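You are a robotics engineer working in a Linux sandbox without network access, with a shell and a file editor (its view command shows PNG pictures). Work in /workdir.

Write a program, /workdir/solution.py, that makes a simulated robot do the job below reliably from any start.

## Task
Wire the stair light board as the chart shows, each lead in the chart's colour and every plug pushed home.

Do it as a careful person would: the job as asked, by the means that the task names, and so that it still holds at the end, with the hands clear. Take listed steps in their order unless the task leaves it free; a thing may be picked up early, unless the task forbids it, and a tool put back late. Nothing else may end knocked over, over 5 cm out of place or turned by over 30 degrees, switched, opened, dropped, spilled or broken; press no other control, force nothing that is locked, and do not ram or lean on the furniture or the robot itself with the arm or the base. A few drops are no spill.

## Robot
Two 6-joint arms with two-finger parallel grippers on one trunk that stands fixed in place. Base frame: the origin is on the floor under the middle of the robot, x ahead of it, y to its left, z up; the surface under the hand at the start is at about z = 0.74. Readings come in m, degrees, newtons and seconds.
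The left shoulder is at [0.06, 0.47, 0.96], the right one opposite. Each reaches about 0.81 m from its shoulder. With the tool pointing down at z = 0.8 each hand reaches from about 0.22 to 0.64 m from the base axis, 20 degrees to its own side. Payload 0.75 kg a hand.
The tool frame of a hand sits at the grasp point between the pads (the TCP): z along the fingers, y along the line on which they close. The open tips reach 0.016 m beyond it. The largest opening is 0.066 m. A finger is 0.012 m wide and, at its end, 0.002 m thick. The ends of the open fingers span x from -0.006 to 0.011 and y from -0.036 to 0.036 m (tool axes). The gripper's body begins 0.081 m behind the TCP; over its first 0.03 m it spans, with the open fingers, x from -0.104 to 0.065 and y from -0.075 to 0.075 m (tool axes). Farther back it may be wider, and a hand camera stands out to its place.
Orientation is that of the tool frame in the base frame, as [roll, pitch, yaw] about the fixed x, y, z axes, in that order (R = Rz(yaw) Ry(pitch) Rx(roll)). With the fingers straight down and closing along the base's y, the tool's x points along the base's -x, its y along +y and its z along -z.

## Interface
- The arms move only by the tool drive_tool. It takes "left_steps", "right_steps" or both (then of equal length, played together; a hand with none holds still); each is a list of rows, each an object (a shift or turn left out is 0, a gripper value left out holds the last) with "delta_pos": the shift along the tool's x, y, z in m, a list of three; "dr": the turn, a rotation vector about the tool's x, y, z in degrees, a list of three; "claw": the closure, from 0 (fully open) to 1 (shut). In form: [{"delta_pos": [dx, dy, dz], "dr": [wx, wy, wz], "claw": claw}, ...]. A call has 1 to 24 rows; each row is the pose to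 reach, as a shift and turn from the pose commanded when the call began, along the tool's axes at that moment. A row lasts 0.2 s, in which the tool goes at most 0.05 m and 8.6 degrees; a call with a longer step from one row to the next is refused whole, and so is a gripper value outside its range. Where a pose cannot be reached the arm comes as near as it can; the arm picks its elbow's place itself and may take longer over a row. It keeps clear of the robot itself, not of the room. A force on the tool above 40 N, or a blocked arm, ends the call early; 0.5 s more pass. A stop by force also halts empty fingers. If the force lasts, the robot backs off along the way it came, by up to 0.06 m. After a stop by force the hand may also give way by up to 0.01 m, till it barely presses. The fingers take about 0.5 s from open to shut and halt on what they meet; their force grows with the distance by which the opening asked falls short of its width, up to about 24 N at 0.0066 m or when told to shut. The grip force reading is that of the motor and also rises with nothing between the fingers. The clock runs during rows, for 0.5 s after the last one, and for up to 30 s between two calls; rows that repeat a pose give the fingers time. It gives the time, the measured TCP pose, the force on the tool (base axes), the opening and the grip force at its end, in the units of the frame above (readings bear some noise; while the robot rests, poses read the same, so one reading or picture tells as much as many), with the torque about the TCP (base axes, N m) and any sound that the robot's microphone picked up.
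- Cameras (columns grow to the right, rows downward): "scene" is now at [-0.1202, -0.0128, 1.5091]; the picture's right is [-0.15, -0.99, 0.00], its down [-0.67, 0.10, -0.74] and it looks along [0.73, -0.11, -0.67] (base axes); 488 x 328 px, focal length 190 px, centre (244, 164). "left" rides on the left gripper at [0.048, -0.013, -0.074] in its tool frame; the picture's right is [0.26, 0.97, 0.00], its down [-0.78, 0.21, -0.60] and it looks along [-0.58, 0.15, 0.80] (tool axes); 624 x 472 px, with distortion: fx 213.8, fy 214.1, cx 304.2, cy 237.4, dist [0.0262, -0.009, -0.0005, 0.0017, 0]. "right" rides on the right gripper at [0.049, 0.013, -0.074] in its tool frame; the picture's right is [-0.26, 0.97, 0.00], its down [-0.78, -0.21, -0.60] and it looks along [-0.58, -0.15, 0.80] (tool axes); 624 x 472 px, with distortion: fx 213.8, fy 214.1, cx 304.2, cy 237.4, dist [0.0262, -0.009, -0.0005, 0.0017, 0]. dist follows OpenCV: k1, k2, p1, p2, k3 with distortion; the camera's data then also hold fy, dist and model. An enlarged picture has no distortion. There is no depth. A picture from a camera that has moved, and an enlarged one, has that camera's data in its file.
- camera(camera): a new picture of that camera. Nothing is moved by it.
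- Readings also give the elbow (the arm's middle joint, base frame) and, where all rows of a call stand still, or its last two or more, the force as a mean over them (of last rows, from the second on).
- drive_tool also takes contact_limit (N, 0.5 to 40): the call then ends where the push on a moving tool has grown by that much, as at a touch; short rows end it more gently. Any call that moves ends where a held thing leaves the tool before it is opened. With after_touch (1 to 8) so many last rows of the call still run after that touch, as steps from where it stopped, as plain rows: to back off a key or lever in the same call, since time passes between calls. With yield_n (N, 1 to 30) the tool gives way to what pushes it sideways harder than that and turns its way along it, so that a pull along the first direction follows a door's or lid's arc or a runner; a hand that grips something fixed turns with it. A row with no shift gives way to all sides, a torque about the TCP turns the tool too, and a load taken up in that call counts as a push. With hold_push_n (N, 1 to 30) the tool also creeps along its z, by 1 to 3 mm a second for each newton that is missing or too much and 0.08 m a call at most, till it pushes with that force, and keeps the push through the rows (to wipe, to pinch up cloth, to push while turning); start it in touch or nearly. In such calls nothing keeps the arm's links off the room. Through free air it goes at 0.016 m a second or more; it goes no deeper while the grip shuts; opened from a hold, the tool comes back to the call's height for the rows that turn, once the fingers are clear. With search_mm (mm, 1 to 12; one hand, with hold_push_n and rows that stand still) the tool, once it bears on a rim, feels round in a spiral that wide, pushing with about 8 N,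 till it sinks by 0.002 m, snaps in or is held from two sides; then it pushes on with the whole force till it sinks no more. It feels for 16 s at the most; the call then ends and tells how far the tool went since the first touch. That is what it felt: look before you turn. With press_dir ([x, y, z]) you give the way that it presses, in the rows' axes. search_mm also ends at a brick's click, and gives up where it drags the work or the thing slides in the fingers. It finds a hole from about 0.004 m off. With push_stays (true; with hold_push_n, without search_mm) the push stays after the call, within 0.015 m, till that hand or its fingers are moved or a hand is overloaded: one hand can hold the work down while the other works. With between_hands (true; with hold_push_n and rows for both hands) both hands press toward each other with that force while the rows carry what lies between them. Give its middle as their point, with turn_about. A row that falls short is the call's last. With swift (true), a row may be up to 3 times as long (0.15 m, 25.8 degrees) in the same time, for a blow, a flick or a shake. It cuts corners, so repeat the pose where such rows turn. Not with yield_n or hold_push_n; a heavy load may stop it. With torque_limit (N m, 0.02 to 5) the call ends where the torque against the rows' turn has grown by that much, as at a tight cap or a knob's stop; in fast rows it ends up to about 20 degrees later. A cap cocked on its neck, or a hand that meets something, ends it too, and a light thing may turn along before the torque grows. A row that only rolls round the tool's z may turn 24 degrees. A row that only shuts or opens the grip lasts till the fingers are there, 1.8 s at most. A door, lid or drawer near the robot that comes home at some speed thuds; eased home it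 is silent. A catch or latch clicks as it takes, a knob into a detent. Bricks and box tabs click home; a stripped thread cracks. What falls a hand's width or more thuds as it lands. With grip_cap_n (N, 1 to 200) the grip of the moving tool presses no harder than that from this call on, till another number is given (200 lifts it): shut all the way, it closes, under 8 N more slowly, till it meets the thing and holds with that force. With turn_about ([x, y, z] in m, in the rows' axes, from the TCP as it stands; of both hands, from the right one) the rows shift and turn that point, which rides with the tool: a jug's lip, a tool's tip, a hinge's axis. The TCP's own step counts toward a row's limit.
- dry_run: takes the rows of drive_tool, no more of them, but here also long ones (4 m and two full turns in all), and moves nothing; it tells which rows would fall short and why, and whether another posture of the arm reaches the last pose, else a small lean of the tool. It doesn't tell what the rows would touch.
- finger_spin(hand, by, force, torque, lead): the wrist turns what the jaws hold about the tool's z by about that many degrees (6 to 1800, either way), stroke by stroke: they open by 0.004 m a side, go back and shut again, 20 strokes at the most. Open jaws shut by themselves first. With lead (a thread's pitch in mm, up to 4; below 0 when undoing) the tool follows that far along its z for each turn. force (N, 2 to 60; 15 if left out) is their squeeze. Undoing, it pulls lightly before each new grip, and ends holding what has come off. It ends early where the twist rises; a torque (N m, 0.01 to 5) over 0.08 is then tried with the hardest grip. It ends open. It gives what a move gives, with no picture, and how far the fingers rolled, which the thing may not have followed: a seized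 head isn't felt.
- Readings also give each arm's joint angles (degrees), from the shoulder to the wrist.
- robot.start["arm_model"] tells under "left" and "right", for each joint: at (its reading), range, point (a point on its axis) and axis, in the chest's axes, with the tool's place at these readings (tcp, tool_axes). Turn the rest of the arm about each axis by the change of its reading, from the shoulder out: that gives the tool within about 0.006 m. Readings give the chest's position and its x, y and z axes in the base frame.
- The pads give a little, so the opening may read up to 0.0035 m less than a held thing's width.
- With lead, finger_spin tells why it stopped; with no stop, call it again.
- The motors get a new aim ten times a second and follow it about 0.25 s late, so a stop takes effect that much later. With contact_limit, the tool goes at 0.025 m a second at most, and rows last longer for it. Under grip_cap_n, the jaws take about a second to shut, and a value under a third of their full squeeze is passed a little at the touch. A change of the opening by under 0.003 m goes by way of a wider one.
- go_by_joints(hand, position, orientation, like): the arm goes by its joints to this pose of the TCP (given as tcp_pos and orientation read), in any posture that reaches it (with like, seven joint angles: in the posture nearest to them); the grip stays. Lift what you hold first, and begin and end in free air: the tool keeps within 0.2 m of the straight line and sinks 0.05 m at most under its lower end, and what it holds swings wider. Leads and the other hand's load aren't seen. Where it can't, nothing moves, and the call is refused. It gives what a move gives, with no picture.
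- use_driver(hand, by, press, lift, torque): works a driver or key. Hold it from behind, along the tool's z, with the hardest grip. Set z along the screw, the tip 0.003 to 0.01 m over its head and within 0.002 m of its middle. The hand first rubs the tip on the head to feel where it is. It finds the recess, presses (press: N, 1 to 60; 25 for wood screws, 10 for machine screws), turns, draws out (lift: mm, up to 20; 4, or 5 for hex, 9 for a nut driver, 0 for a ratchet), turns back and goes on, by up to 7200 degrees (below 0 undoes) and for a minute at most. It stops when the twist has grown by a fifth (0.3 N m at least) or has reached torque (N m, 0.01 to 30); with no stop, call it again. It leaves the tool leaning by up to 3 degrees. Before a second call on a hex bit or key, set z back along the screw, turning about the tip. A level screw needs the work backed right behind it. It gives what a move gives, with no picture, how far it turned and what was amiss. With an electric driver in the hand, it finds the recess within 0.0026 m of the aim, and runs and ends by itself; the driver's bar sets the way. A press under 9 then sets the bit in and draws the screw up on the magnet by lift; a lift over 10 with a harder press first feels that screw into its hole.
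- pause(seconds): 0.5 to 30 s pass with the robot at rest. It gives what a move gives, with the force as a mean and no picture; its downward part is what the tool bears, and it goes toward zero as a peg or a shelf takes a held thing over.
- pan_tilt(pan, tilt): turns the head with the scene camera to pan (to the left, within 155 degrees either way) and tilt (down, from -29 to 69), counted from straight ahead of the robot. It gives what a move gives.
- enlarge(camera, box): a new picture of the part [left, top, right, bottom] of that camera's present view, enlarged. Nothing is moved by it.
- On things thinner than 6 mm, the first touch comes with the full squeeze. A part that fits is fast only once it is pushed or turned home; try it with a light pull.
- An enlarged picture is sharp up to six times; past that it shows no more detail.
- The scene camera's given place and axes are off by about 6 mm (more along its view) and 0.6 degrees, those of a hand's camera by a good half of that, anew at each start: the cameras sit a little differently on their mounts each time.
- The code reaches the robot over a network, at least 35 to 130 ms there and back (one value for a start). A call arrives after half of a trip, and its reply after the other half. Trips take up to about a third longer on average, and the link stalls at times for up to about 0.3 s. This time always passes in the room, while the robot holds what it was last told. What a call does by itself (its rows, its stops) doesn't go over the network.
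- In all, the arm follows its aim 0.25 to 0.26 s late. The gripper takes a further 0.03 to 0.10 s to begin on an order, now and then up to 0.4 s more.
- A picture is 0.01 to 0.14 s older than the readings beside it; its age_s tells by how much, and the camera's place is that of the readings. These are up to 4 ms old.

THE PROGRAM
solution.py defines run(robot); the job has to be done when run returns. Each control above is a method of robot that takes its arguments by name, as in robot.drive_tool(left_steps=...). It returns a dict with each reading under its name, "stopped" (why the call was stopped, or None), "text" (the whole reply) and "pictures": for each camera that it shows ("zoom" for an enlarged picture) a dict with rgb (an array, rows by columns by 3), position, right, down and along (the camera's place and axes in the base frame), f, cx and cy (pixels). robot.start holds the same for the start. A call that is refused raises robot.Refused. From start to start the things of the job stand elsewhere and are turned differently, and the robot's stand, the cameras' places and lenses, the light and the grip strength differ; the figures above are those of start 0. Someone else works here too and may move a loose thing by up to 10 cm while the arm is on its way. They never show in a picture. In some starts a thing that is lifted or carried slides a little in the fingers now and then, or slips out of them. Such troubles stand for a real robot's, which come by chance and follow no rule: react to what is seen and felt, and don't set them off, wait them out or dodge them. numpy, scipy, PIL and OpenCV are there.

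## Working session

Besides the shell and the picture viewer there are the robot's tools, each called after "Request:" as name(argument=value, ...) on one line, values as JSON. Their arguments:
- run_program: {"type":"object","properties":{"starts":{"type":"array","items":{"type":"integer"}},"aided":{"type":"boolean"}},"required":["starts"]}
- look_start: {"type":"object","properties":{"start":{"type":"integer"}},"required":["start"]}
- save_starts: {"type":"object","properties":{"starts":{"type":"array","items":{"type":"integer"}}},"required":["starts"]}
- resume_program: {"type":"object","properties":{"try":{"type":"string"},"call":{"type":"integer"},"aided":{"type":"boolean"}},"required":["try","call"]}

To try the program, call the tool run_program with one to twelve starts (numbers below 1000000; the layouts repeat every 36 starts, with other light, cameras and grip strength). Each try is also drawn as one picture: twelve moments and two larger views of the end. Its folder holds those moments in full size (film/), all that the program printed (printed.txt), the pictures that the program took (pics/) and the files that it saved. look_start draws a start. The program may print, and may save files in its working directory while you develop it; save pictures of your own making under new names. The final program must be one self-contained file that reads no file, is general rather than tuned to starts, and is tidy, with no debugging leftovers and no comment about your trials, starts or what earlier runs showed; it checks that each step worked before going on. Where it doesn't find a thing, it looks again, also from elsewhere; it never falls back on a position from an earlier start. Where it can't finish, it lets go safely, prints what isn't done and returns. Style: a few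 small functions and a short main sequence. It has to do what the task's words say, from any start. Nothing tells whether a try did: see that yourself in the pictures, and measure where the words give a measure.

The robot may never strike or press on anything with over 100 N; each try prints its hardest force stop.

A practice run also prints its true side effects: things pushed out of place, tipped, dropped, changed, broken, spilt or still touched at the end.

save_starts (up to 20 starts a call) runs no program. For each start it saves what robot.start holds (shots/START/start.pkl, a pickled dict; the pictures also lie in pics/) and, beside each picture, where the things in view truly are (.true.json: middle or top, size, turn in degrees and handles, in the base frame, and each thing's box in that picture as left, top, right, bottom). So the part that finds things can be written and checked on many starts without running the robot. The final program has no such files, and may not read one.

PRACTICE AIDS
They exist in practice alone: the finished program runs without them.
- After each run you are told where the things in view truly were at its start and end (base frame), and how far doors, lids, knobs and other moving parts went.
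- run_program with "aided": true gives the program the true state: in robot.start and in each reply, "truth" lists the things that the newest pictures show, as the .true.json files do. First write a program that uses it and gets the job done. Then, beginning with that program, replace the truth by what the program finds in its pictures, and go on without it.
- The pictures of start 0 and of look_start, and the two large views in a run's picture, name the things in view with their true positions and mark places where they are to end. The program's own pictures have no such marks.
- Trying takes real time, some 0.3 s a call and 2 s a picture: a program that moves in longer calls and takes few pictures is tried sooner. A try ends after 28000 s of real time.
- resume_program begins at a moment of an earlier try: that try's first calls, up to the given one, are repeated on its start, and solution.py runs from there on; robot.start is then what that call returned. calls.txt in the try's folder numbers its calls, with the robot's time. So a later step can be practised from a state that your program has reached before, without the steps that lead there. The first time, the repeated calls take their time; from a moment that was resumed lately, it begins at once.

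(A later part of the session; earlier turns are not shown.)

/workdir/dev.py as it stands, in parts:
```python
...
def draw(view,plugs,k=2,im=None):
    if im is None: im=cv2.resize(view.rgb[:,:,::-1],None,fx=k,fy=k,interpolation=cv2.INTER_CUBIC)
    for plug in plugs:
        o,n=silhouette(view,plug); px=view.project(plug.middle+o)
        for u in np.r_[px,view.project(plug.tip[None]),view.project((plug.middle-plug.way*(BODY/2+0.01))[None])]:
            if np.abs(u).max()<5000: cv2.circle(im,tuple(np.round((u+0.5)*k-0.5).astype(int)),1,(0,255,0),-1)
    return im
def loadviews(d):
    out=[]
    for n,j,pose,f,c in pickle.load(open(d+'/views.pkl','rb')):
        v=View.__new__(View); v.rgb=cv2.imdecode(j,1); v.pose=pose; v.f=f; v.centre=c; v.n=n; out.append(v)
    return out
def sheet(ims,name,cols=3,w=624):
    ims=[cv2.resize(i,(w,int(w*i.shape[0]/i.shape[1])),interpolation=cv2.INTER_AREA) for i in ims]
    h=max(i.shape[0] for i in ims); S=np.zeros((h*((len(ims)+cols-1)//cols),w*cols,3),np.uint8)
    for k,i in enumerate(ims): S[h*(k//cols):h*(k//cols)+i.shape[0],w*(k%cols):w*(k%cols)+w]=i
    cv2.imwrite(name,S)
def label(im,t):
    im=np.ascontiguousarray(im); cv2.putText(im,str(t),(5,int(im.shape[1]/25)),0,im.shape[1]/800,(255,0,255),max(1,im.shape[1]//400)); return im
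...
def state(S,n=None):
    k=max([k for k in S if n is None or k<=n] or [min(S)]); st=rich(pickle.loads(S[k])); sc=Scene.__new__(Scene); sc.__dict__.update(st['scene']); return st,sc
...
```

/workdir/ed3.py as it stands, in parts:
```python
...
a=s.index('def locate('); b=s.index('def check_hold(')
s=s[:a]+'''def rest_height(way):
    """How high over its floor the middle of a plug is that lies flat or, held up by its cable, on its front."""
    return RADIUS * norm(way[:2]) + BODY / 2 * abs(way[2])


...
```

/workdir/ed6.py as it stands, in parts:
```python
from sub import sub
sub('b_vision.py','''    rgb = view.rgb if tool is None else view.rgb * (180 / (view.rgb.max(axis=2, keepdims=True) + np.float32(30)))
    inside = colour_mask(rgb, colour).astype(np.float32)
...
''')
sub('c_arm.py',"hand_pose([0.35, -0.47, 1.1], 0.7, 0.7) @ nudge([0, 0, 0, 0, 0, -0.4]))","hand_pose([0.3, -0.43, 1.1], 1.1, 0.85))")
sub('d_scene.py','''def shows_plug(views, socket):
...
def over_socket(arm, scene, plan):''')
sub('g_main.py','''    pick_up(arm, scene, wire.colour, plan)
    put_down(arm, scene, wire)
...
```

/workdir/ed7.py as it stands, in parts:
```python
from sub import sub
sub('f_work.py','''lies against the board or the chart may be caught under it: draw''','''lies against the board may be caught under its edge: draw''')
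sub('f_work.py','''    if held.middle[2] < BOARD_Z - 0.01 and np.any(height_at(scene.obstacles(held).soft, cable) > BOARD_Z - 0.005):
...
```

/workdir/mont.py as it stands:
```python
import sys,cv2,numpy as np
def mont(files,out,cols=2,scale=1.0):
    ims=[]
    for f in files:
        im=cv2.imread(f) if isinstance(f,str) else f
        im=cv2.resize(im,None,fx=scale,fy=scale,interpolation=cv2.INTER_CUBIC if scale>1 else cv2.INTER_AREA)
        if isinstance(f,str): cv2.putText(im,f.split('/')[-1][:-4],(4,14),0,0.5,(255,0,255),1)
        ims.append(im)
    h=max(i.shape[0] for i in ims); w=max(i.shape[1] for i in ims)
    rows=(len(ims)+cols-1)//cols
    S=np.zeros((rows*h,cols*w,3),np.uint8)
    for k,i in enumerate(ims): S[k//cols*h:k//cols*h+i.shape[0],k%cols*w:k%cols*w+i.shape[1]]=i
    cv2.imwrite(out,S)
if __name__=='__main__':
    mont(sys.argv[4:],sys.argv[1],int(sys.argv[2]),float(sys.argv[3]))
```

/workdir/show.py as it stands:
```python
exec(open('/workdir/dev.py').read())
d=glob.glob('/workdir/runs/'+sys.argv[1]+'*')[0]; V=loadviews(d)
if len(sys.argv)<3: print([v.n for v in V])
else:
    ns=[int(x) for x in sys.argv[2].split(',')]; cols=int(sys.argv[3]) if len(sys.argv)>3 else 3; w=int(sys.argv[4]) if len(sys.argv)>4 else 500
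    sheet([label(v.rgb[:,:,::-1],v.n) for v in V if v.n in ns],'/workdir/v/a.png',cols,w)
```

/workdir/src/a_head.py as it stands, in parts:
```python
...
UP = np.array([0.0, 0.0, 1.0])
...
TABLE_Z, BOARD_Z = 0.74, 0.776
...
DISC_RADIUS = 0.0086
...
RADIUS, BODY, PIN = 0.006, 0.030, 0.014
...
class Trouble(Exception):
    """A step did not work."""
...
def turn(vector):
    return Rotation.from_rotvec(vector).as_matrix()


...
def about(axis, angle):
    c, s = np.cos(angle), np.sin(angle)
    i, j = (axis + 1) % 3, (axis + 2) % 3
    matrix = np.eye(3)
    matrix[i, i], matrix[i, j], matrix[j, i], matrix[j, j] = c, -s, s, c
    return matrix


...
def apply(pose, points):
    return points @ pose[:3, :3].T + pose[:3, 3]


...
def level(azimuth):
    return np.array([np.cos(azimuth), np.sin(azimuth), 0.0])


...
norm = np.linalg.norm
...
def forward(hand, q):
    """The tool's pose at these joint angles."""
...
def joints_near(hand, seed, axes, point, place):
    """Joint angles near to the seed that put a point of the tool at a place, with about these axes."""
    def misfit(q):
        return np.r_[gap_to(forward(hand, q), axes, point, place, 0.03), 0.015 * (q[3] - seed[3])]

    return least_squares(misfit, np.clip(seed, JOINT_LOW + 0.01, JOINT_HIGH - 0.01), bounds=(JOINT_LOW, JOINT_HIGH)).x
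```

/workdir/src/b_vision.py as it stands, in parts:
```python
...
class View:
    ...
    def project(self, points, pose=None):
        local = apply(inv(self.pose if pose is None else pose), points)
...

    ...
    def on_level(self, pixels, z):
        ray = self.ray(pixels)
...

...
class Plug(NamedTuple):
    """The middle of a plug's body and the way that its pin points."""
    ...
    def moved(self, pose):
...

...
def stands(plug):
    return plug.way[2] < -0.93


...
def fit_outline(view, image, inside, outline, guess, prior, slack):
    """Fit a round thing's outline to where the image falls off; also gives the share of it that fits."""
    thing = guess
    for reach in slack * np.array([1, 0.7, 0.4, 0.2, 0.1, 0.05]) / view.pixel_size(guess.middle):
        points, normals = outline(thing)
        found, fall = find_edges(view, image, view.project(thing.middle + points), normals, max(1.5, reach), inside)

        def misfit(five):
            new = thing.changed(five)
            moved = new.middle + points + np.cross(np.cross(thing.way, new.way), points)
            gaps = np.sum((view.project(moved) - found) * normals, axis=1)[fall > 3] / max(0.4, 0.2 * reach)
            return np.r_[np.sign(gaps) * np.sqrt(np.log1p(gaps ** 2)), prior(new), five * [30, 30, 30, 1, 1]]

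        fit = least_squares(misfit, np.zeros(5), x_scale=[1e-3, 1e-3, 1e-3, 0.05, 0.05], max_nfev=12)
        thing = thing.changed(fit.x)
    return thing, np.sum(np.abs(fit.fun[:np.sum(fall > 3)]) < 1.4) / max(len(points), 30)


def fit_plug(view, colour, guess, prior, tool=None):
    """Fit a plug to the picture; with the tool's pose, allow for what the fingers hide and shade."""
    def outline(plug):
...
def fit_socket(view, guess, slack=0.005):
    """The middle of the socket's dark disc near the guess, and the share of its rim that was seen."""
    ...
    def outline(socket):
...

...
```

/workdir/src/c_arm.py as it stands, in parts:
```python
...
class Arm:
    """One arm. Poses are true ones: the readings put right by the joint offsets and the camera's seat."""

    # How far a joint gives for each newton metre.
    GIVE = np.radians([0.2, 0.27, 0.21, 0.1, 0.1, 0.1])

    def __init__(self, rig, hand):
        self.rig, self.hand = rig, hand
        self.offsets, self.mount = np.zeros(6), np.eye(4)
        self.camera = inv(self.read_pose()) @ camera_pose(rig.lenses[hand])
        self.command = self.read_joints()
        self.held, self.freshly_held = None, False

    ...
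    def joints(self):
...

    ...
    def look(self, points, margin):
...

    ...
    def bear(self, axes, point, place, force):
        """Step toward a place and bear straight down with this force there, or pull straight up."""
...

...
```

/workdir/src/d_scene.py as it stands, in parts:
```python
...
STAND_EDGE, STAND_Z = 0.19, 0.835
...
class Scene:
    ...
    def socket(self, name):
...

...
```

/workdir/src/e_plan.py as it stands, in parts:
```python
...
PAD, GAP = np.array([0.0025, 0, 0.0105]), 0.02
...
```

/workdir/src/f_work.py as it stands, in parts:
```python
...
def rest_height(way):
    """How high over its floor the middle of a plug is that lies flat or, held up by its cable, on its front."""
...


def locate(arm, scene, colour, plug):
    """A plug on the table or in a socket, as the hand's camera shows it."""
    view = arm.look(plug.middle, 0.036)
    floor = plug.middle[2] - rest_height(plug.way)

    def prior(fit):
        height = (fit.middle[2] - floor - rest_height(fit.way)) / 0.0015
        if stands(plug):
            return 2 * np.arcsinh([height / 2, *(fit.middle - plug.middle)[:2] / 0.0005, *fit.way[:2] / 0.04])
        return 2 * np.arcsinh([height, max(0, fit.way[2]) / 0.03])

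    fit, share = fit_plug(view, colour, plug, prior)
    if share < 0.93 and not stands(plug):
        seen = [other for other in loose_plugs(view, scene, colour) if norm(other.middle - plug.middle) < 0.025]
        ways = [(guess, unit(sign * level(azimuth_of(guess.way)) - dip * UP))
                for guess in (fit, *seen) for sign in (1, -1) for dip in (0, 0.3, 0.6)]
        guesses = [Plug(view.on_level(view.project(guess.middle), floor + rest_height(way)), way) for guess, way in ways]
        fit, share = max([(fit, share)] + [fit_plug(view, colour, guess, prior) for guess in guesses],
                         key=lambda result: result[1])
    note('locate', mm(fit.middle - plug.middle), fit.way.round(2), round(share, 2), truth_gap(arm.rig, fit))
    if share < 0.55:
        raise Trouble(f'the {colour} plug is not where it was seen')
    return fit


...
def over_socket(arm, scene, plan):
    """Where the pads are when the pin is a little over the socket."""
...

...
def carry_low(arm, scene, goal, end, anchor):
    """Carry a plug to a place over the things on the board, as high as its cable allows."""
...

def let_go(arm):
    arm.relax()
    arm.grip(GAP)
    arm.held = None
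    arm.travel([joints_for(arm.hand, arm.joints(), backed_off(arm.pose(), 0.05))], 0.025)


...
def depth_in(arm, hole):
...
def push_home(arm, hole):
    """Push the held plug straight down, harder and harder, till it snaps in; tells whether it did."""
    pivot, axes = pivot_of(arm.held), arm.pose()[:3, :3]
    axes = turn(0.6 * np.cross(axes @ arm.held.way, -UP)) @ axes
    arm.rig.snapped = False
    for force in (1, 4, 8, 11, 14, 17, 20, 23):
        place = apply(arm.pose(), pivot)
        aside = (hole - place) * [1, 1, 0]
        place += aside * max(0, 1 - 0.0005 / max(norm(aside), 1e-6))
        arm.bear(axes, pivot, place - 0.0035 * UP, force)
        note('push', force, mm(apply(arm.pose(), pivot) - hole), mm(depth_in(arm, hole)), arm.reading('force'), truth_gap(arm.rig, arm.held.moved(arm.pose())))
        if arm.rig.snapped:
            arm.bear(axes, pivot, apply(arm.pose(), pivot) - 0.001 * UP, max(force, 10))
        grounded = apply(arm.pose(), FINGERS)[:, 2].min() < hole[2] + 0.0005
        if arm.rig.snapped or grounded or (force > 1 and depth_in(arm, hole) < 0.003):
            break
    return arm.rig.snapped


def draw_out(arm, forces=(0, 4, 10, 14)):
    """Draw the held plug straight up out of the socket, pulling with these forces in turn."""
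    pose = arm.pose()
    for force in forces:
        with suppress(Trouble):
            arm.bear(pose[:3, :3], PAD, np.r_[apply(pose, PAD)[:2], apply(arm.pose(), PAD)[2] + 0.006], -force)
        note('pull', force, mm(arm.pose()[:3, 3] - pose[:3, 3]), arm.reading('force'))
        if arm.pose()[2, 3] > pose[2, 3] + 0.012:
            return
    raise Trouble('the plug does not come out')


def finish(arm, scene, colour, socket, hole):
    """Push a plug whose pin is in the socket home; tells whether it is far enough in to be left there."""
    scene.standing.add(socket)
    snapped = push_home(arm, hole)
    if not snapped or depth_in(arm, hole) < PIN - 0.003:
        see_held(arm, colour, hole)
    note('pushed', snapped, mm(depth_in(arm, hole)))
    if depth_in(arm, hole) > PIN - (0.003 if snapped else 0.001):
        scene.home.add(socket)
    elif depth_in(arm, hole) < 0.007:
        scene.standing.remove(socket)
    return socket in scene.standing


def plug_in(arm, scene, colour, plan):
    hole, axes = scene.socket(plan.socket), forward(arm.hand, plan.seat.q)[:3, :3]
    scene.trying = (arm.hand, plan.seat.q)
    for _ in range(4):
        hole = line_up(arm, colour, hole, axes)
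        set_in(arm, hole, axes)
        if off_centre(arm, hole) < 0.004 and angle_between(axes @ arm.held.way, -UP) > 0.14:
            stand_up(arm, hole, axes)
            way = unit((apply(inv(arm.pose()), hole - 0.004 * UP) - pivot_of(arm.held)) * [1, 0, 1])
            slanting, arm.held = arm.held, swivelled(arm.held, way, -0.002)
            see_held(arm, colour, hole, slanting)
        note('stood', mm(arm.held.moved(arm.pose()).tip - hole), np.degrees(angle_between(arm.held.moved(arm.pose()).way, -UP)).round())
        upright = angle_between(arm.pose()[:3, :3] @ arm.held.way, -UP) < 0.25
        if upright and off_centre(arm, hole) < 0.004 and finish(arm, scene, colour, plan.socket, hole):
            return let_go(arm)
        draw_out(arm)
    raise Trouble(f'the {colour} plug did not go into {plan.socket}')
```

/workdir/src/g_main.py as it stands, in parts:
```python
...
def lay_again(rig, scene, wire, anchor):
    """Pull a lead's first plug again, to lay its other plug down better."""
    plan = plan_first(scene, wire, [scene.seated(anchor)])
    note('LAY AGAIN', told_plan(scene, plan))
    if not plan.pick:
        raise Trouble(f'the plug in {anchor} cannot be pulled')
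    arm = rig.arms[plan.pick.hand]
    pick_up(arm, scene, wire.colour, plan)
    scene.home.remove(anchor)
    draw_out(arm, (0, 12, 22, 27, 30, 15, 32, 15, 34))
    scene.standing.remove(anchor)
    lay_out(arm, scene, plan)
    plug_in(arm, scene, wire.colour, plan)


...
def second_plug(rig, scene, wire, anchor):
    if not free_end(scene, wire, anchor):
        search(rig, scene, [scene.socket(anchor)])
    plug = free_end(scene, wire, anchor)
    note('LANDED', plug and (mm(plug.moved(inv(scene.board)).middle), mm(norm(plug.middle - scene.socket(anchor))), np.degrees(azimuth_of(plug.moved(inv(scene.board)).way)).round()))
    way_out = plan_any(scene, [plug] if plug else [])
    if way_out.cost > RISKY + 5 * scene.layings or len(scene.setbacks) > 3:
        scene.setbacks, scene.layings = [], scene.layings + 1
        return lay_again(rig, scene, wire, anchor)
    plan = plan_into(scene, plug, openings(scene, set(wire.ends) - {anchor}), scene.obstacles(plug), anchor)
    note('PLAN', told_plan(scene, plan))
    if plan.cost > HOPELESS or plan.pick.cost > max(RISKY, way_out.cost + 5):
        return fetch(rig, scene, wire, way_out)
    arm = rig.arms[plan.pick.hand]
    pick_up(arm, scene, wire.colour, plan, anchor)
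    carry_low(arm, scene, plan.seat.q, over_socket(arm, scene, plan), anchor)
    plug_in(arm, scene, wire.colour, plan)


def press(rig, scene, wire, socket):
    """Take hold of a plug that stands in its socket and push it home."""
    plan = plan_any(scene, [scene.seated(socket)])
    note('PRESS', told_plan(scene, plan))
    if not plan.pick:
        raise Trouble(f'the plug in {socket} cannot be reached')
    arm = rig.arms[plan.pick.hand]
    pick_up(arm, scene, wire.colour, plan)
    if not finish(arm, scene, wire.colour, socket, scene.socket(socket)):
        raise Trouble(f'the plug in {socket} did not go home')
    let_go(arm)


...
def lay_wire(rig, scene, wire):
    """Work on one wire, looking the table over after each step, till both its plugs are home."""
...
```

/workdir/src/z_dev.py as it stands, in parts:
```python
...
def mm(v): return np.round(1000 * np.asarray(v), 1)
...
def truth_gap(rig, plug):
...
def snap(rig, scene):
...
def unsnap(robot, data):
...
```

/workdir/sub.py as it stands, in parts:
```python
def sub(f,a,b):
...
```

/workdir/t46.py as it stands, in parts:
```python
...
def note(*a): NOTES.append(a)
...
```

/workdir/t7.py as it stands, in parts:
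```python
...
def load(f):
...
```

```bash
cd /workdir && cat > t50.py <<'E'
exec(open('dev.py').read())
import re
def see_standing(view, colour, hole):
    seen, rim = fit_socket(view, hole, 0.003)
    def prior(fit):
        return [*(fit.middle + BODY / 2 * fit.way - seen)[:2] / 0.0003, *fit.way[:2] / 0.03]
    fit, share = max((fit_plug(view, colour, Plug(seen + (BODY / 2 + gap) * UP, -UP), prior) for gap in (0, 0.004, 0.008)), key=lambda r: r[1])
    return seen, rim, fit, share
ims=[]
for d in sorted(glob.glob('runs/02[1-6]*')):
    try: txt=open(d+'/notes.txt').read()
    except: continue
    ms=list(re.finditer(r'\[(\d+)\] locate .*? \[[^\]]*-1\. *\] (\S+) (.*)',txt))
    if not ms: continue
    L=pickle.load(open(d+'/log.pkl','rb')); S=pickle.load(open(d+'/snaps.pkl','rb')); V={v.n:v for v in loadviews(d)}
    for m in ms:
        n=int(m[1]); st,sc=state(S,n); v=V[n]
        c=v.on_level(np.array(v.rgb.shape[1::-1])/2,BOARD_Z+0.015)
        name=min(sc.standing,key=lambda s:norm(sc.socket(s)-c)); colour=[w.colour for w in sc.wires if name in w.ends][0]
        seen,rim,fit,share=see_standing(v,colour,sc.socket(name))
        print(d[5:],n,name,colour,'old',m[2],'sock',((seen-sc.socket(name))*1000).round(1),'rim %.2f share %.2f gap %.1f'%(rim,share,1000*((fit.middle-seen)[2]-BODY/2)),m[3][5:45])
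        im=draw(v,[fit],1); ring=v.project(seen+DISC_RADIUS*np.array([level(a) for a in np.linspace(0,6.28,40)]))
        for u in ring: cv2.circle(im,tuple(np.round(u).astype(int)),1,(255,0,255),-1)
        ims.append(label(im,d[6:]+' %d'%n))
sheet(ims[-20:],'v/a.png',5,390)
E
python3 t50.py
```

```text
021_start0 233 downstairs COM red old 0.97 sock [ 1.6 -0.6 -0. ] rim 0.72 share 0.94 gap -0.0 d[-0. -3. -1.] z0.789 tilt 1/0
021_start0 255 downstairs COM red old 0.98 sock [ 1.4 -0.6  0. ] rim 0.73 share 0.96 gap 3.0 d[-0. -3. -1.] z0.792 tilt 1/0
021_start0 268 downstairs COM red old 0.97 sock [ 1.6 -0.1 -0.2] rim 0.72 share 0.97 gap 3.3 d[-0. -2. -1.] z0.792 tilt 1/1
021_start0 284 downstairs COM red old 0.97 sock [ 1.6 -0.5  0.3] rim 0.73 share 0.94 gap 3.5 d[-0. -3. -0.] z0.792 tilt 1/2
021_start0 286 downstairs COM red old 0.88 sock [ 1.4 -0.1 -0.2] rim 0.75 share 0.87 gap 3.4 d[-0. -3. -1.] z0.792 tilt 1/4
021_start0 288 downstairs COM red old 0.98 sock [ 1.  -0.6 -0.2] rim 0.73 share 0.98 gap 3.4 d[-1. -3. -1.] z0.792 tilt 1/2
021_start0 311 downstairs COM red old 0.94 sock [ 1.3 -0.3 -0.2] rim 0.73 share 0.90 gap 0.2 d[ 0. -3. -1.] z0.789 tilt 1/2
021_start0 334 downstairs COM red old 0.96 sock [ 1.2 -0.9  0. ] rim 0.73 share 0.93 gap 4.4 d[-0. -3. -1.] z0.793 tilt 0/0
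021_start0 358 downstairs COM red old 0.96 sock [ 2.2 -1.1  0.4] rim 0.73 share 0.94 gap -0.0 d[ 1. -4. -1.] z0.789 tilt 1/1
021_start0 381 downstairs COM red old 0.98 sock [ 1.3 -0.5  0.1] rim 0.73 share 0.93 gap 3.3 d[-0. -3. -1.] z0.792 tilt 0/1
021_start0 394 downstairs COM red old 0.96 sock [ 1.5 -0.6 -0.2] rim 0.73 share 0.97 gap 3.4 d[ 0. -4. -1.] z0.792 tilt 1/2
021_start16 304 fuse OUT red old 0.97 sock [0.4 0.  0. ] rim 0.73 share 0.97 gap 0.1 d[-2.  3.  0.] z0.789 tilt 1/2
021_start16 306 fuse OUT red old 0.96 sock [0.4 0.  0.1] rim 0.73 share 0.97 gap 0.1 d[-2.  3.  0.] z0.789 tilt 1/2
021_start16 362 fuse OUT red old 0.97 sock [0.5 0.1 0.3] rim 0.73 share 0.98 gap 0.1 d[-2.  3.  1.] z0.788 tilt 0/1
021_start16 429 downstairs COM red old 0.98 sock [ 0.5 -0.4  0.3] rim 0.75 share 0.97 gap 6.2 d[-2.  2.  1.] z0.795 tilt 1/0
021_start16 444 downstairs COM red old 0.96 sock [-1.3 -0.1 -0.3] rim 0.63 share 0.94 gap 6.2 d[-4.  3. -0.] z0.795 tilt 1/2
021_start7 402 fuse IN red old 0.94 sock [ 0.2 -0.  -0.2] rim 0.73 share 0.95 gap 0.2 d[-2.  1. -0.] z0.789 tilt 1/3
021_start8 450 fuse IN red old 0.94 sock [ 0.9 -3.7 -0.2] rim 0.73 share 0.92 gap -0.2 d[ 1. -2.  0.] z0.788 tilt 0/0
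023_start0 507 downstairs COM red old 0.98 sock [ 1.7 -0.7 -0.5] rim 0.73 share 0.97 gap 1.2 d[-0. -4. -3.] z0.790 tilt 1/2
023_start16 462 upstairs COM red old 0.98 sock [ 0.2 -0.  -0.2] rim 0.73 share 0.97 gap -0.1 d[-1.  3.  1.] z0.789 tilt 0/1
023_start22 345 fuse IN red old 0.98 sock [ 0.5  0.3 -0.8] rim 0.72 share 0.95 gap 0.1 d[-2. -2. -2.] z0.789 tilt 1/0
023_start22 381 fuse IN red old 0.9 sock [ 0.7 -0.1 -0.7] rim 0.72 share 0.86 gap -0.2 d[-2. -2. -0.] z0.788 tilt 0/1
023_start8 132 upstairs 1 yellow old 0.94 sock [-0.3  0.1  0.3] rim 0.75 share 0.94 gap 3.2 d[-1. -2.  1.] z0.792 tilt 0/2
023_start8 134 upstairs 1 yellow old 0.94 sock [-0.1 -0.2 -0.1] rim 0.73 share 0.94 gap 3.2 d[-1. -3.  1.] z0.792 tilt 0/2
023_start8 680 downstairs 2 yellow old 0.85 sock [-0.1  0.1 -0.4] rim 0.70 share 0.86 gap -0.1 d[ 1. -2.  0.] z0.789 tilt 0/0
024_start19 201 supply N blue old 0.7 sock [ 0.1  0.  -1. ] rim 0.73 share 0.67 gap 3.7 d[ -2. -44.   4.] z0.789 tilt 1/1
024_start19 203 supply N blue old 0.7 sock [ 0.2  0.3 -0.8] rim 0.75 share 0.69 gap 3.6 d[ -2. -44.   4.] z0.789 tilt 1/1
024_start25 256 fuse IN red old 0.98 sock [ 0.  -0.3 -0.3] rim 0.73 share 0.95 gap -0.2 d[ 2.  3. -2.] z0.789 tilt 1/1
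026_start14 244 fuse IN red old 0.91 sock [-0.3 -0.3 -0.5] rim 0.73 share 0.92 gap -0.1 d[ 2.  1. -0.] z0.789 tilt 1/3
026_start14 246 fuse IN red old 0.98 sock [ 0.6  0.1 -0.4] rim 0.72 share 0.95 gap -0.2 d[ 3.  1. -1.] z0.789 tilt 1/2
026_start14 279 supply L red old 0.97 sock [ 0.6  0.4 -0.5] rim 0.73 share 0.95 gap -0.4 d[2. 2. 0.] z0.788 tilt 0/1
026_start17 365 lamp N blue old 0.69 sock [ 0.4  0.5 -0.5] rim 0.73 share 0.65 gap -0.2 d[  -2. -115.    0.] z0.789 tilt 1/0
026_start17 396 lamp N blue old 0.47 sock [ 0.6 -0.4 -1.4] rim 0.95 share 0.75 gap 8.2 d[   2. -116.    4.] z0.789 tilt 0/2
026_start17 407 lamp N blue old 0.52 sock [ 0.8 -0.8 -0.9] rim 0.87 share 0.96 gap 8.4 d[  -0. -116.    5.] z0.789 tilt 0/3
026_start17 418 lamp N blue old 0.36 sock [ 0.2  0.5 -0.9] rim 0.97 share 0.58 gap 9.2 d[  -2. -115.    8.] z0.789 tilt 0/1
026_start17 430 lamp N blue old 0.43 sock [ 0.8 -0.4 -1. ] rim 0.95 share 0.76 gap 8.7 d[   2. -116.    3.] z0.789 tilt 0/2
026_start17 442 lamp N blue old 0.34 sock [ 0.2  0.3 -1. ] rim 0.95 share 0.61 gap 8.9 d[  -2. -115.    8.] z0.789 tilt 0/1
026_start26 295 fuse IN red old 0.97 sock [ 0.2 -0.1 -0.3] rim 0.72 share 0.97 gap -0.0 d[ 7. -5.  2.] z0.789 tilt 1/2
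026_start27 424 downstairs 2 yellow old 0.97 sock [ 0.2 -0.4 -0.3] rim 0.73 share 0.95 gap -0.0 d[ 3. -4. -1.] z0.789 tilt 0/1
026_start27 592 fuse OUT red old 0.9 sock [ 0.5 -0.3 -0. ] rim 0.82 share 0.92 gap 6.6 d[ 3. -5. -0.] z0.795 tilt 1/4
026_start31 253 lamp N blue old 0.7 sock [-0.2  1.5 -0.5] rim 0.73 share 0.73 gap -0.1 d[-129.  -41.   -2.] z0.789 tilt 0/2
```

View /workdir/v/a.png

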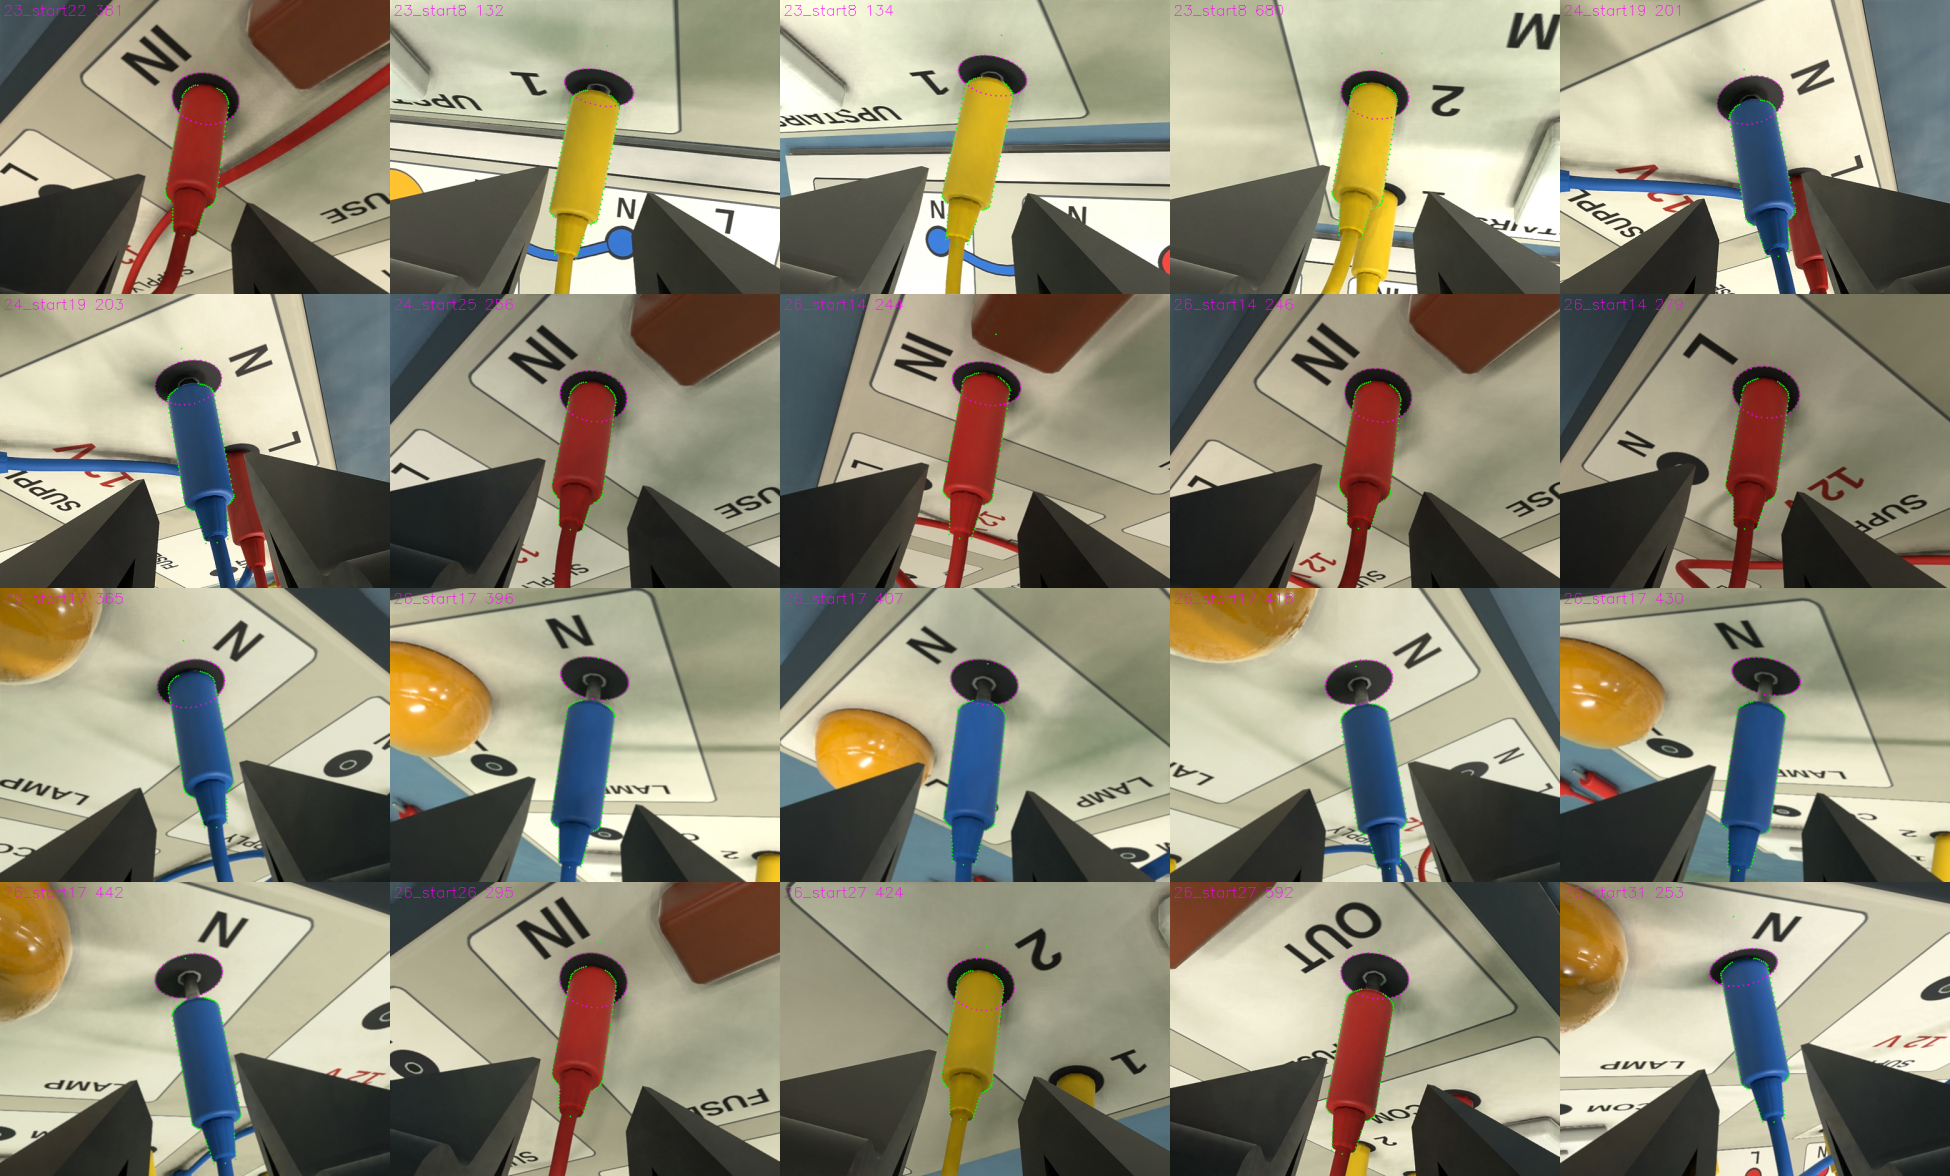

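```bash
cd /workdir && cat sub.py && sed -i 's/def see_standing(view, colour, hole):/def see_standing(view, colour, hole, tool=None):/; s/-UP), prior) for gap/-UP), prior, tool) for gap/; s/see_standing(v,colour,sc.socket(name))/see_standing(v,colour,sc.socket(name),tool_of(st,L,v)[1])/' t50.py && python3 t50.py | cut -c1-60,70-150 | awk '{print}' | sed 's/sock.*rim/rim/' | cut -c1-100
```

```text
def sub(f,a,b):
    f='/workdir/src/'+f; s=open(f).read(); assert s.count(a)==1,(f,a,s.count(a)); open(f,'w').write(s.replace(a,b))
021_start0 233 downstairs COM red old 0.97 sock [ 1.6 -0.6 -0.72 share 0.89 gap -0.6 d[-0. -3. -1.] 
021_start0 255 downstairs COM red old 0.98 sock [ 1.4 -0.6  0.73 share 0.93 gap 2.1 d[-0. -3. -1.] z
021_start0 268 downstairs COM red old 0.97 sock [ 1.6 -0.1 -0.72 share 0.94 gap 2.1 d[-0. -2. -1.] z
021_start0 284 downstairs COM red old 0.97 sock [ 1.6 -0.5  0.73 share 0.96 gap 2.9 d[-0. -3. -0.] z
021_start0 286 downstairs COM red old 0.88 sock [ 1.4 -0.1 -0.75 share 0.95 gap 2.9 d[-0. -3. -1.] z
021_start0 288 downstairs COM red old 0.98 sock [ 1.  -0.6 -0.73 share 0.91 gap 2.2 d[-1. -3. -1.] z
021_start0 311 downstairs COM red old 0.94 sock [ 1.3 -0.3 -0.73 share 0.89 gap -0.6 d[ 0. -3. -1.] 
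021_start0 334 downstairs COM red old 0.96 sock [ 1.2 -0.9  0.73 share 0.93 gap 3.6 d[-0. -3. -1.] z
021_start0 358 downstairs COM red old 0.96 sock [ 2.2 -1.1  0.73 share 0.87 gap -0.8 d[ 1. -4. -1.] 
021_start0 381 downstairs COM red old 0.98 sock [ 1.3 -0.5  0.73 share 0.90 gap 2.4 d[-0. -3. -1.] z
021_start0 394 downstairs COM red old 0.96 sock [ 1.5 -0.6 -0.73 share 0.89 gap 2.6 d[ 0. -4. -1.] z
021_start16 304 fuse OUT red old 0.97 rimre 0.88 gap -0.8 d[-2.  3.  0.] z0.789 tilt 1/2
021_start16 306 fuse OUT red old 0.96 rimre 0.88 gap -0.7 d[-2.  3.  0.] z0.789 tilt 1/2
021_start16 362 fuse OUT red old 0.97 rimre 0.89 gap -0.7 d[-2.  3.  1.] z0.788 tilt 0/1
021_start16 429 downstairs COM red old 0.98 sock [ 0.5 -0.4  0.75 share 0.88 gap 5.2 d[-2.  2.  1.] 
021_start16 444 downstairs COM red old 0.96 sock [-1.3 -0.1  0.63 share 0.91 gap 5.6 d[-4.  3. -0.] 
021_start7 402 fuse IN red old 0.94 sock [ 0.2 -0.  -0.2] riare 0.88 gap -0.7 d[-2.  1. -0.] z0.789 
021_start8 450 fuse IN red old 0.94 sock [ 0.9 -3.7 -0.2] riare 0.90 gap -1.2 d[ 1. -2.  0.] z0.788 
023_start0 507 downstairs COM red old 0.98 sock [ 1.7 -0.7 -0.73 share 0.90 gap -0.1 d[-0. -4. -3.] 
023_start16 462 upstairs COM red old 0.98 sock [ 0.2 -0.  -0.73 share 0.87 gap -0.7 d[-1.  3.  1.] z
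023_start22 345 fuse IN red old 0.98 sock [ 0.5  0.3 -0.8] rhare 0.85 gap -0.8 d[-2. -2. -2.] z0.789
023_start22 381 fuse IN red old 0.9 sock [ 0.7 -0.1 -0.7] riare 0.78 gap -0.8 d[-2. -2. -0.] z0.788 
023_start8 132 upstairs 1 yellow old 0.94 sock [-0.3  0.1  0.75 share 0.80 gap 2.3 d[-1. -2.  1.] z0
023_start8 134 upstairs 1 yellow old 0.94 sock [-0.1 -0.2 -0.73 share 0.86 gap 2.6 d[-1. -3.  1.] z0
023_start8 680 downstairs 2 yellow old 0.85 sock [-0.1  0.1  0.70 share 0.62 gap -0.9 d[ 1. -2.  0.]
024_start19 201 supply N blue old 0.7 sock [ 0.1  0.  -1. ] share 0.82 gap 2.4 d[ -2. -44.   4.] z0.
024_start19 203 supply N blue old 0.7 sock [ 0.2  0.3 -0.8] share 0.81 gap 2.6 d[ -2. -44.   4.] z0.
024_start25 256 fuse IN red old 0.98 sock [ 0.  -0.3 -0.3] rhare 0.91 gap -0.8 d[ 2.  3. -2.] z0.789
026_start14 244 fuse IN red old 0.91 sock [-0.3 -0.3 -0.5] rhare 0.86 gap -0.5 d[ 2.  1. -0.] z0.789
026_start14 246 fuse IN red old 0.98 sock [ 0.6  0.1 -0.4] rhare 0.87 gap -1.1 d[ 3.  1. -1.] z0.789
026_start14 279 supply L red old 0.97 sock [ 0.6  0.4 -0.5] share 0.86 gap -1.0 d[2. 2. 0.] z0.788 t
026_start17 365 lamp N blue old 0.69 sock [ 0.4  0.5 -0.5] rhare 0.90 gap -1.2 d[  -2. -115.    0.] 
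026_start17 396 lamp N blue old 0.47 sock [ 0.6 -0.4 -1.4] rhare 0.71 gap 8.4 d[   2. -116.    4.] z
026_start17 407 lamp N blue old 0.52 sock [ 0.8 -0.8 -0.9] rhare 0.88 gap 8.1 d[  -0. -116.    5.] z
026_start17 418 lamp N blue old 0.36 sock [ 0.2  0.5 -0.9] rhare 0.84 gap 8.8 d[  -2. -115.    8.] z
026_start17 430 lamp N blue old 0.43 sock [ 0.8 -0.4 -1. ] rhare 0.79 gap 8.7 d[   2. -116.    3.] z
026_start17 442 lamp N blue old 0.34 sock [ 0.2  0.3 -1. ] rhare 0.78 gap 9.1 d[  -2. -115.    8.] z
026_start26 295 fuse IN red old 0.97 sock [ 0.2 -0.1 -0.3] rhare 0.87 gap -0.9 d[ 7. -5.  2.] z0.789
026_start27 424 downstairs 2 yellow old 0.97 sock [ 0.2 -0.4m 0.73 share 0.83 gap -0.7 d[ 3. -4. -1.
026_start27 592 fuse OUT red old 0.9 sock [ 0.5 -0.3 -0. ] rhare 0.63 gap 6.7 d[ 3. -5. -0.] z0.795 
026_start31 253 lamp N blue old 0.7 sock [-0.2  1.5 -0.5] riare 0.84 gap -0.8 d[-129.  -41.   -2.] z
```

```bash
cd /workdir && python3 - <<'E'
from sub import sub
sub('b_vision.py',"""        points, normals = outline(thing)
        found,""","""        points, normals = outline(thing)
        if len(points) < 5:
            return thing, 0.0
        found,""")
sub('c_arm.py',"GIVE = np.radians([0.2, 0.27, 0.21, 0.1, 0.1, 0.1])","GIVE = np.radians(0.21)")
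sub('f_work.py','''def locate(arm, scene, colour, plug):
    """A plug on the table or in a socket, as the hand's camera shows it."""
    view = arm.look(plug.middle, 0.036)
    floor = plug.middle[2] - rest_height(plug.way)

    def prior(fit):
        height = (fit.middle[2] - floor - rest_height(fit.way)) / 0.0015
        if stands(plug):
            return 2 * np.arcsinh([height / 2, *(fit.middle - plug.middle)[:2] / 0.0005, *fit.way[:2] / 0.04])
        return 2 * np.arcsinh([height, max(0, fit.way[2]) / 0.03])

    fit, share = fit_plug(view, colour, plug, prior)
    if share < 0.93 and not stands(plug):
''','''def see_standing(arm, scene, colour, place):
    """A plug in its socket, as the hand's camera shows it, and the gap between the two."""
    hole = np.r_[place[:2], scene.board[2, 3]]
    view = arm.look(hole + BODY / 2 * UP, 0.036)
    hole, rim = fit_socket(view, hole, 0.003)

    def prior(fit):
        return [*(fit.middle + BODY / 2 * fit.way - hole)[:2] / 0.0003, *fit.way[:2] / 0.03]

    fit, share = max((fit_plug(view, colour, Plug(hole + (BODY / 2 + gap) * UP, -UP), prior)
                      for gap in (0, 0.004, 0.008)), key=lambda result: result[1])
    note('standing', mm(hole - place)[:2], round(rim, 2), round(share, 2), 'gap', mm((fit.middle - hole)[2] - BODY / 2), truth_gap(arm.rig, fit))
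    if min(share, rim) < 0.45:
        raise Trouble(f'the {colour} plug was not made out in its socket')
    return fit, (fit.middle - hole)[2] - BODY / 2


def locate(arm, scene, colour, plug):
    """A plug on the table or in a socket, as the hand's camera shows it."""
    if stands(plug):
        return see_standing(arm, scene, colour, plug.middle)[0]
    view = arm.look(plug.middle, 0.036)
    floor = plug.middle[2] - rest_height(plug.way)

    def prior(fit):
        return 2 * np.arcsinh([(fit.middle[2] - floor - rest_height(fit.way)) / 0.0015, max(0, fit.way[2]) / 0.03])

    fit, share = fit_plug(view, colour, plug, prior)
    if share < 0.93:
''')
sub('f_work.py',"arm.bear(axes, pivot, apply(arm.pose(), pivot) - 0.001 * UP, max(force, 10))","arm.bear(axes, pivot, apply(arm.pose(), pivot) - 0.001 * UP, max(force, 12) + 3)")
sub('f_work.py','''def draw_out(arm, forces=(0, 4, 10, 14)):
    """Draw the held plug straight up out of the socket, pulling with these forces in turn."""
    pose = arm.pose()
    for force in forces:
        with suppress(Trouble):
            arm.bear(pose[:3, :3], PAD, np.r_[apply(pose, PAD)[:2], apply(arm.pose(), PAD)[2] + 0.006], -force)''','''def draw_out(arm, most=14):
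    """Draw the held plug straight up out of the socket, pulling harder and harder, up to this force."""
    pose = arm.pose()
    for force in range(2, most + 1, 3):
        with suppress(Trouble):
            arm.bear(pose[:3, :3], PAD, np.r_[apply(pose, PAD)[:2], apply(arm.pose(), PAD)[2] + 0.003], -force)''')
sub('g_main.py',"draw_out(arm, (0, 12, 22, 27, 30, 15, 32, 15, 34))","draw_out(arm, 35)")
sub('f_work.py','''def finish(arm, scene, colour, socket, hole):
    """Push a plug whose pin is in the socket home; tells whether it is far enough in to be left there."""
''','''def finish(arm, scene, colour, socket, hole, tolerance):
    """Push a plug whose pin is in the socket home, let go and look at it; tells whether it was left there."""
''')
sub('f_work.py','''    if depth_in(arm, hole) > PIN - (0.003 if snapped else 0.001):
        scene.home.add(socket)
    elif depth_in(arm, hole) < 0.007:
        scene.standing.remove(socket)
    return socket in scene.standing
''','''    if depth_in(arm, hole) < 0.007:
        scene.standing.remove(socket)
        return False
    gap = 0 if snapped and depth_in(arm, hole) > PIN - 0.003 else PIN - depth_in(arm, hole)
    let_go(arm)
    with suppress(Trouble):
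        gap = see_standing(arm, scene, colour, hole)[1]
    if gap < tolerance:
        scene.home.add(socket)
    return True
''')
sub('f_work.py','''finish(arm, scene, colour, plan.socket, hole):
            return let_go(arm)''','''finish(arm, scene, colour, plan.socket, hole, 0.001):
            return''')
sub('g_main.py','''    if not finish(arm, scene, wire.colour, socket, scene.socket(socket)):
        raise Trouble(f'the plug in {socket} did not go home')
    let_go(arm)
''','''    if not finish(arm, scene, wire.colour, socket, scene.socket(socket), 0.002):
        raise Trouble(f'the plug in {socket} did not go home')
''')
sub('f_work.py','''def let_go(arm):''','''def tip_back(arm, scene, plan, anchor):
    """Tip the plug away from the robot for a moment, so that the cable's loop falls that way and not on the stand."""
    place = over_socket(arm, scene, plan) + [0.04, 0, 0.03]
    axes = about(1, 0.8) @ forward(arm.hand, plan.seat.q)[:3, :3]
    carry_low(arm, scene, joints_near(arm.hand, plan.seat.q, axes, PAD, place), place, anchor)
    note('tipped', arm.held.moved(arm.pose()).way.round(2), np.degrees(arm.joints()).round())


def let_go(arm):''')
sub('g_main.py','''    carry_low(arm, scene, plan.seat.q, over_socket''','''    if max(scene.socket(end)[0] for end in wire.ends) < STAND_EDGE + 0.1:
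        tip_back(arm, scene, plan, anchor)
    carry_low(arm, scene, plan.seat.q, over_socket''')
E
cat src/x_drag.py
cat > src/x_step.py <<'E'
MAXTROUBLE, MAXCALLS = 7, 1000
def _run(robot):
    rig, scene = unsnap(robot, zlib.decompress(base64.b64decode(SNAP)))
    wire = next(w for w in scene.wires if not scene.home.issuperset(w.ends))
    lay_wire(rig, scene, wire)
    snap(rig, scene)
E
cat > prep.sh <<'E'
python3 - <<EE
import pickle
S=pickle.load(open('runs/$1/snaps.pkl','rb')); open('v/snap.pkl','wb').write(S[$2])
EE
python3 build.py v/snap.pkl ${3:-src/x_step.py}
E
sh prep.sh 026_start27 110; sed -n 108,113p runs/026_start27/calls.txt | cut -c1-150
```

```text
MAXTROUBLE, MAXCALLS = 7, 1000
def _run(robot):
    rig, scene = unsnap(robot, zlib.decompress(base64.b64decode(SNAP)))
    wire = scene.wires[0]
    plan = best(plan_first(scene, wire, lead) for lead in leads_of(scene.lying(wire.colour)))
    arm = rig.arms[plan.pick.hand]
    pick_up(arm, scene, wire.colour, plan)
    start = apply(arm.pose(), PAD); q = arm.joints()
    def show(k):
        rig.overview(start, 0.3); arm.look(scene.socket('upstairs COM'), 0.15)
        print(k, arm.reading('width'), arm.reading('force'), [(t['name'][:8], t['centre'], t.get('yaw')) for t in rig.readings['truth'] if 'board' in t['name'] or (t['name'] == 'yellow plug' and t['centre'][1] < -0.2)])
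    show(0)
    for k in (0.04, 0.07, 0.09, 0.11, 0.13, 0.16):
        carry(arm, q, [start + k * unit(scene.board[:3, 0] + 0.5 * scene.board[:3, 1]) + 0.025 * UP], [0], 0.02)
        show(k)
    carry(arm, q, [apply(arm.pose(), PAD) + 0.25 * UP], [0], 0.03)
    show('up')
108 177.0 s enlarge
109 177.0 s enlarge
110 177.1 s enlarge
111 179.0 s drive_tool
112 184.5 s drive_tool
113 185.2 s drive_tool
```

Request:
resume_program(try="026_start27", call=110, aided=true)

```text
start 27: the program ran to its end; ended at 236 s after 51 calls; force stops 0; side effects: none; picture: runs/027_start27/film.png
truly, at the start (base frame, m): red lead middle [0.448, 0.195, 0.743]; red plug middle [0.373, 0.233, 0.746], turned -102.0 degrees; red plug middle [0.365, 0.192, 0.746], turned -102.0 degrees; red lead middle [0.495, -0.387, 0.743]; red plug middle [0.442, -0.322, 0.746], turned -127.0 degrees; red plug middle [0.417, -0.356, 0.746], turned -127.0 degrees; yellow lead middle [0.43, 0.333, 0.743]; yellow plug middle [0.347, 0.321, 0.746], turned -67.0 degrees; yellow plug middle [0.364, 0.282, 0.746], turned -67.0 degrees; yellow lead middle [0.328, -0.313, 0.743]; yellow plug middle [0.265, -0.257, 0.746], turned -117.0 degrees; yellow plug middle [0.246, -0.295, 0.746], turned -117.0 degrees; red lead middle [0.506, 0.365, 0.743]; red plug middle [0.44, 0.417, 0.746], turned -114.0 degrees; red plug middle [0.424, 0.379, 0.746], turned -113.0 degrees; blue lead middle [0.45, -0.401, 0.744]
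truly, at the end (base frame, m): red lead middle [0.448, 0.195, 0.743]; red plug middle [0.373, 0.233, 0.746], turned -102.0 degrees; red plug middle [0.365, 0.192, 0.746], turned -102.0 degrees; red lead middle [0.495, -0.387, 0.743]; red plug middle [0.442, -0.322, 0.746], turned -127.0 degrees; yellow lead middle [0.429, 0.333, 0.743]; yellow plug middle [0.347, 0.32, 0.746], turned -66.0 degrees; yellow plug middle [0.364, 0.282, 0.746], turned -67.0 degrees; yellow lead middle [0.328, -0.313, 0.743]; yellow plug middle [0.265, -0.257, 0.746], turned -117.0 degrees; yellow plug middle [0.246, -0.295, 0.746], turned -117.0 degrees; red lead middle [0.224, 0.021, 0.811]; red plug middle [0.25, -0.009, 0.789], turned -38.0 degrees; red plug middle [0.25, 0.064, 0.789], turned -173.0 degrees; blue lead middle [0.45, -0.401, 0.744]; blue plug middle [0.367, -0.415, 0.746], turned -66.0 degrees
red lead: the red plug is not where it was seen
1 troubles 51 calls 121 s
```

```bash
cd /workdir && cut -c1-170 runs/027_start27/notes.txt; python3 show.py 027_start27; ls runs/027_start27/film
```

```text
[0] snap 11 loose 1 standing 1 home t 177.4
[0] LANDED (array([-6.3, 53.4,  6. ]), np.float64(167.0), np.float64(85.0))
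[0] PLAN 2.3 right [ 0.394 -0.029  0.782] th70 g0 (0.4) -> supply L b40 sw30 (0.9)
[4] locate [0. 0. 0.] [ 1.   -0.08  0.  ] 0.0 TRUE d[-18. -42.  -0.] z0.782 tilt 90/90
[4] TROUBLE the red plug is not where it was seen
[9] board 0.96 0.0 
[12] snap 11 loose 1 standing 1 home t 189.6
[12] LANDED (array([-43.1,  73.4,   6. ]), np.float64(169.7), np.float64(100.0))
[12] PLAN 2.8 right [0.414 0.008 0.782] th70 g0 (1.0) -> supply L b40 sw30 (0.9)
[16] locate [ 0.6 -0.5 -0.6] [0.99 0.15 0.  ] 0.95 TRUE d[ 3. -5. -1.] z0.782 tilt 90/90
[18] at grasp [-0.3  0.4  0.2]
[19] gripped 0.0107 [ 5.5  0.  14. ] th 70 piv [ 4.  -2.3]
[21] tipped [-0.59 -0.46 -0.66] [ 43.  43.  84.  68.  73. -71.]
[24] held [ 4.6  0.7 14.7] th 69 piv [ 3.5 -3.2] [0.9, 0.51, 0.88] TRUE d[ 3. -3. -0.] z0.809 tilt 30/29
[24] socket [ 0.7  0.6 -0.2] 1.0 tip [-0.9  0.9 10.3]
[25] over [-0.3  1.3  3.4] [ 0.1 -1.  -0. ]
[26] set in [ 0.1  1.8 -0.8] TRUE d[ 2. -3. -0.] z0.798 tilt 31/29
[27] set in [ 0.1  2.5 -1.3] TRUE d[ 2. -3. -1.] z0.798 tilt 32/29
[28] set in [-1.   1.  -2.9] TRUE d[ 2. -4. -0.] z0.796 tilt 32/29
[34] vaulted 1.2
[35] held [ 1.5  0.5 12.1] th 43 piv [ 0.5 -1.8] [0.79, 0.77, 0.73, 0.64, 0.61, 0.61] TRUE d[ 4. -2. -0.] z0.795 tilt 2/3
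[35] stood [-1.  -1.2 -6.9] 3.0
[36] push 1 [-0.7  0.5 20.9] 8.6 [-1.7, -5.2, 10.6] TRUE d[ 2. -2. -1.] z0.794 tilt 2/2
[37] push 4 [-1.1  0.3 19.8] 9.7 [-1.5, -4.7, 12.6] TRUE d[ 2. -2. -1.] z0.793 tilt 2/1
[38] HEARD snap
[38] push 8 [-1.1  0.2 16.3] 13.1 [-2.4, -3.0, 11.0] TRUE d[ 2. -2. -0.] z0.789 tilt 2/1
[39] pushed True 14.0
[43] standing [-0.5 -0.5] 0.72 0.9 gap 0.1 TRUE d[ 3. -4. -1.] z0.789 tilt 1/1
[48] board 0.96 0.0 
[51] snap 10 loose 2 standing 2 home t 234.3
[4, 7, 8, 9, 10, 11, 12, 16, 24, 35, 43, 46, 47, 48, 49, 50, 51]
00_0s.png
01_12s.png
02_29s.png
03_40s.png
04_58s.png
05_95s.png
06_117s.png
07_131s.png
08_167s.png
09_187s.png
10_224s.png
11_236s.png
```

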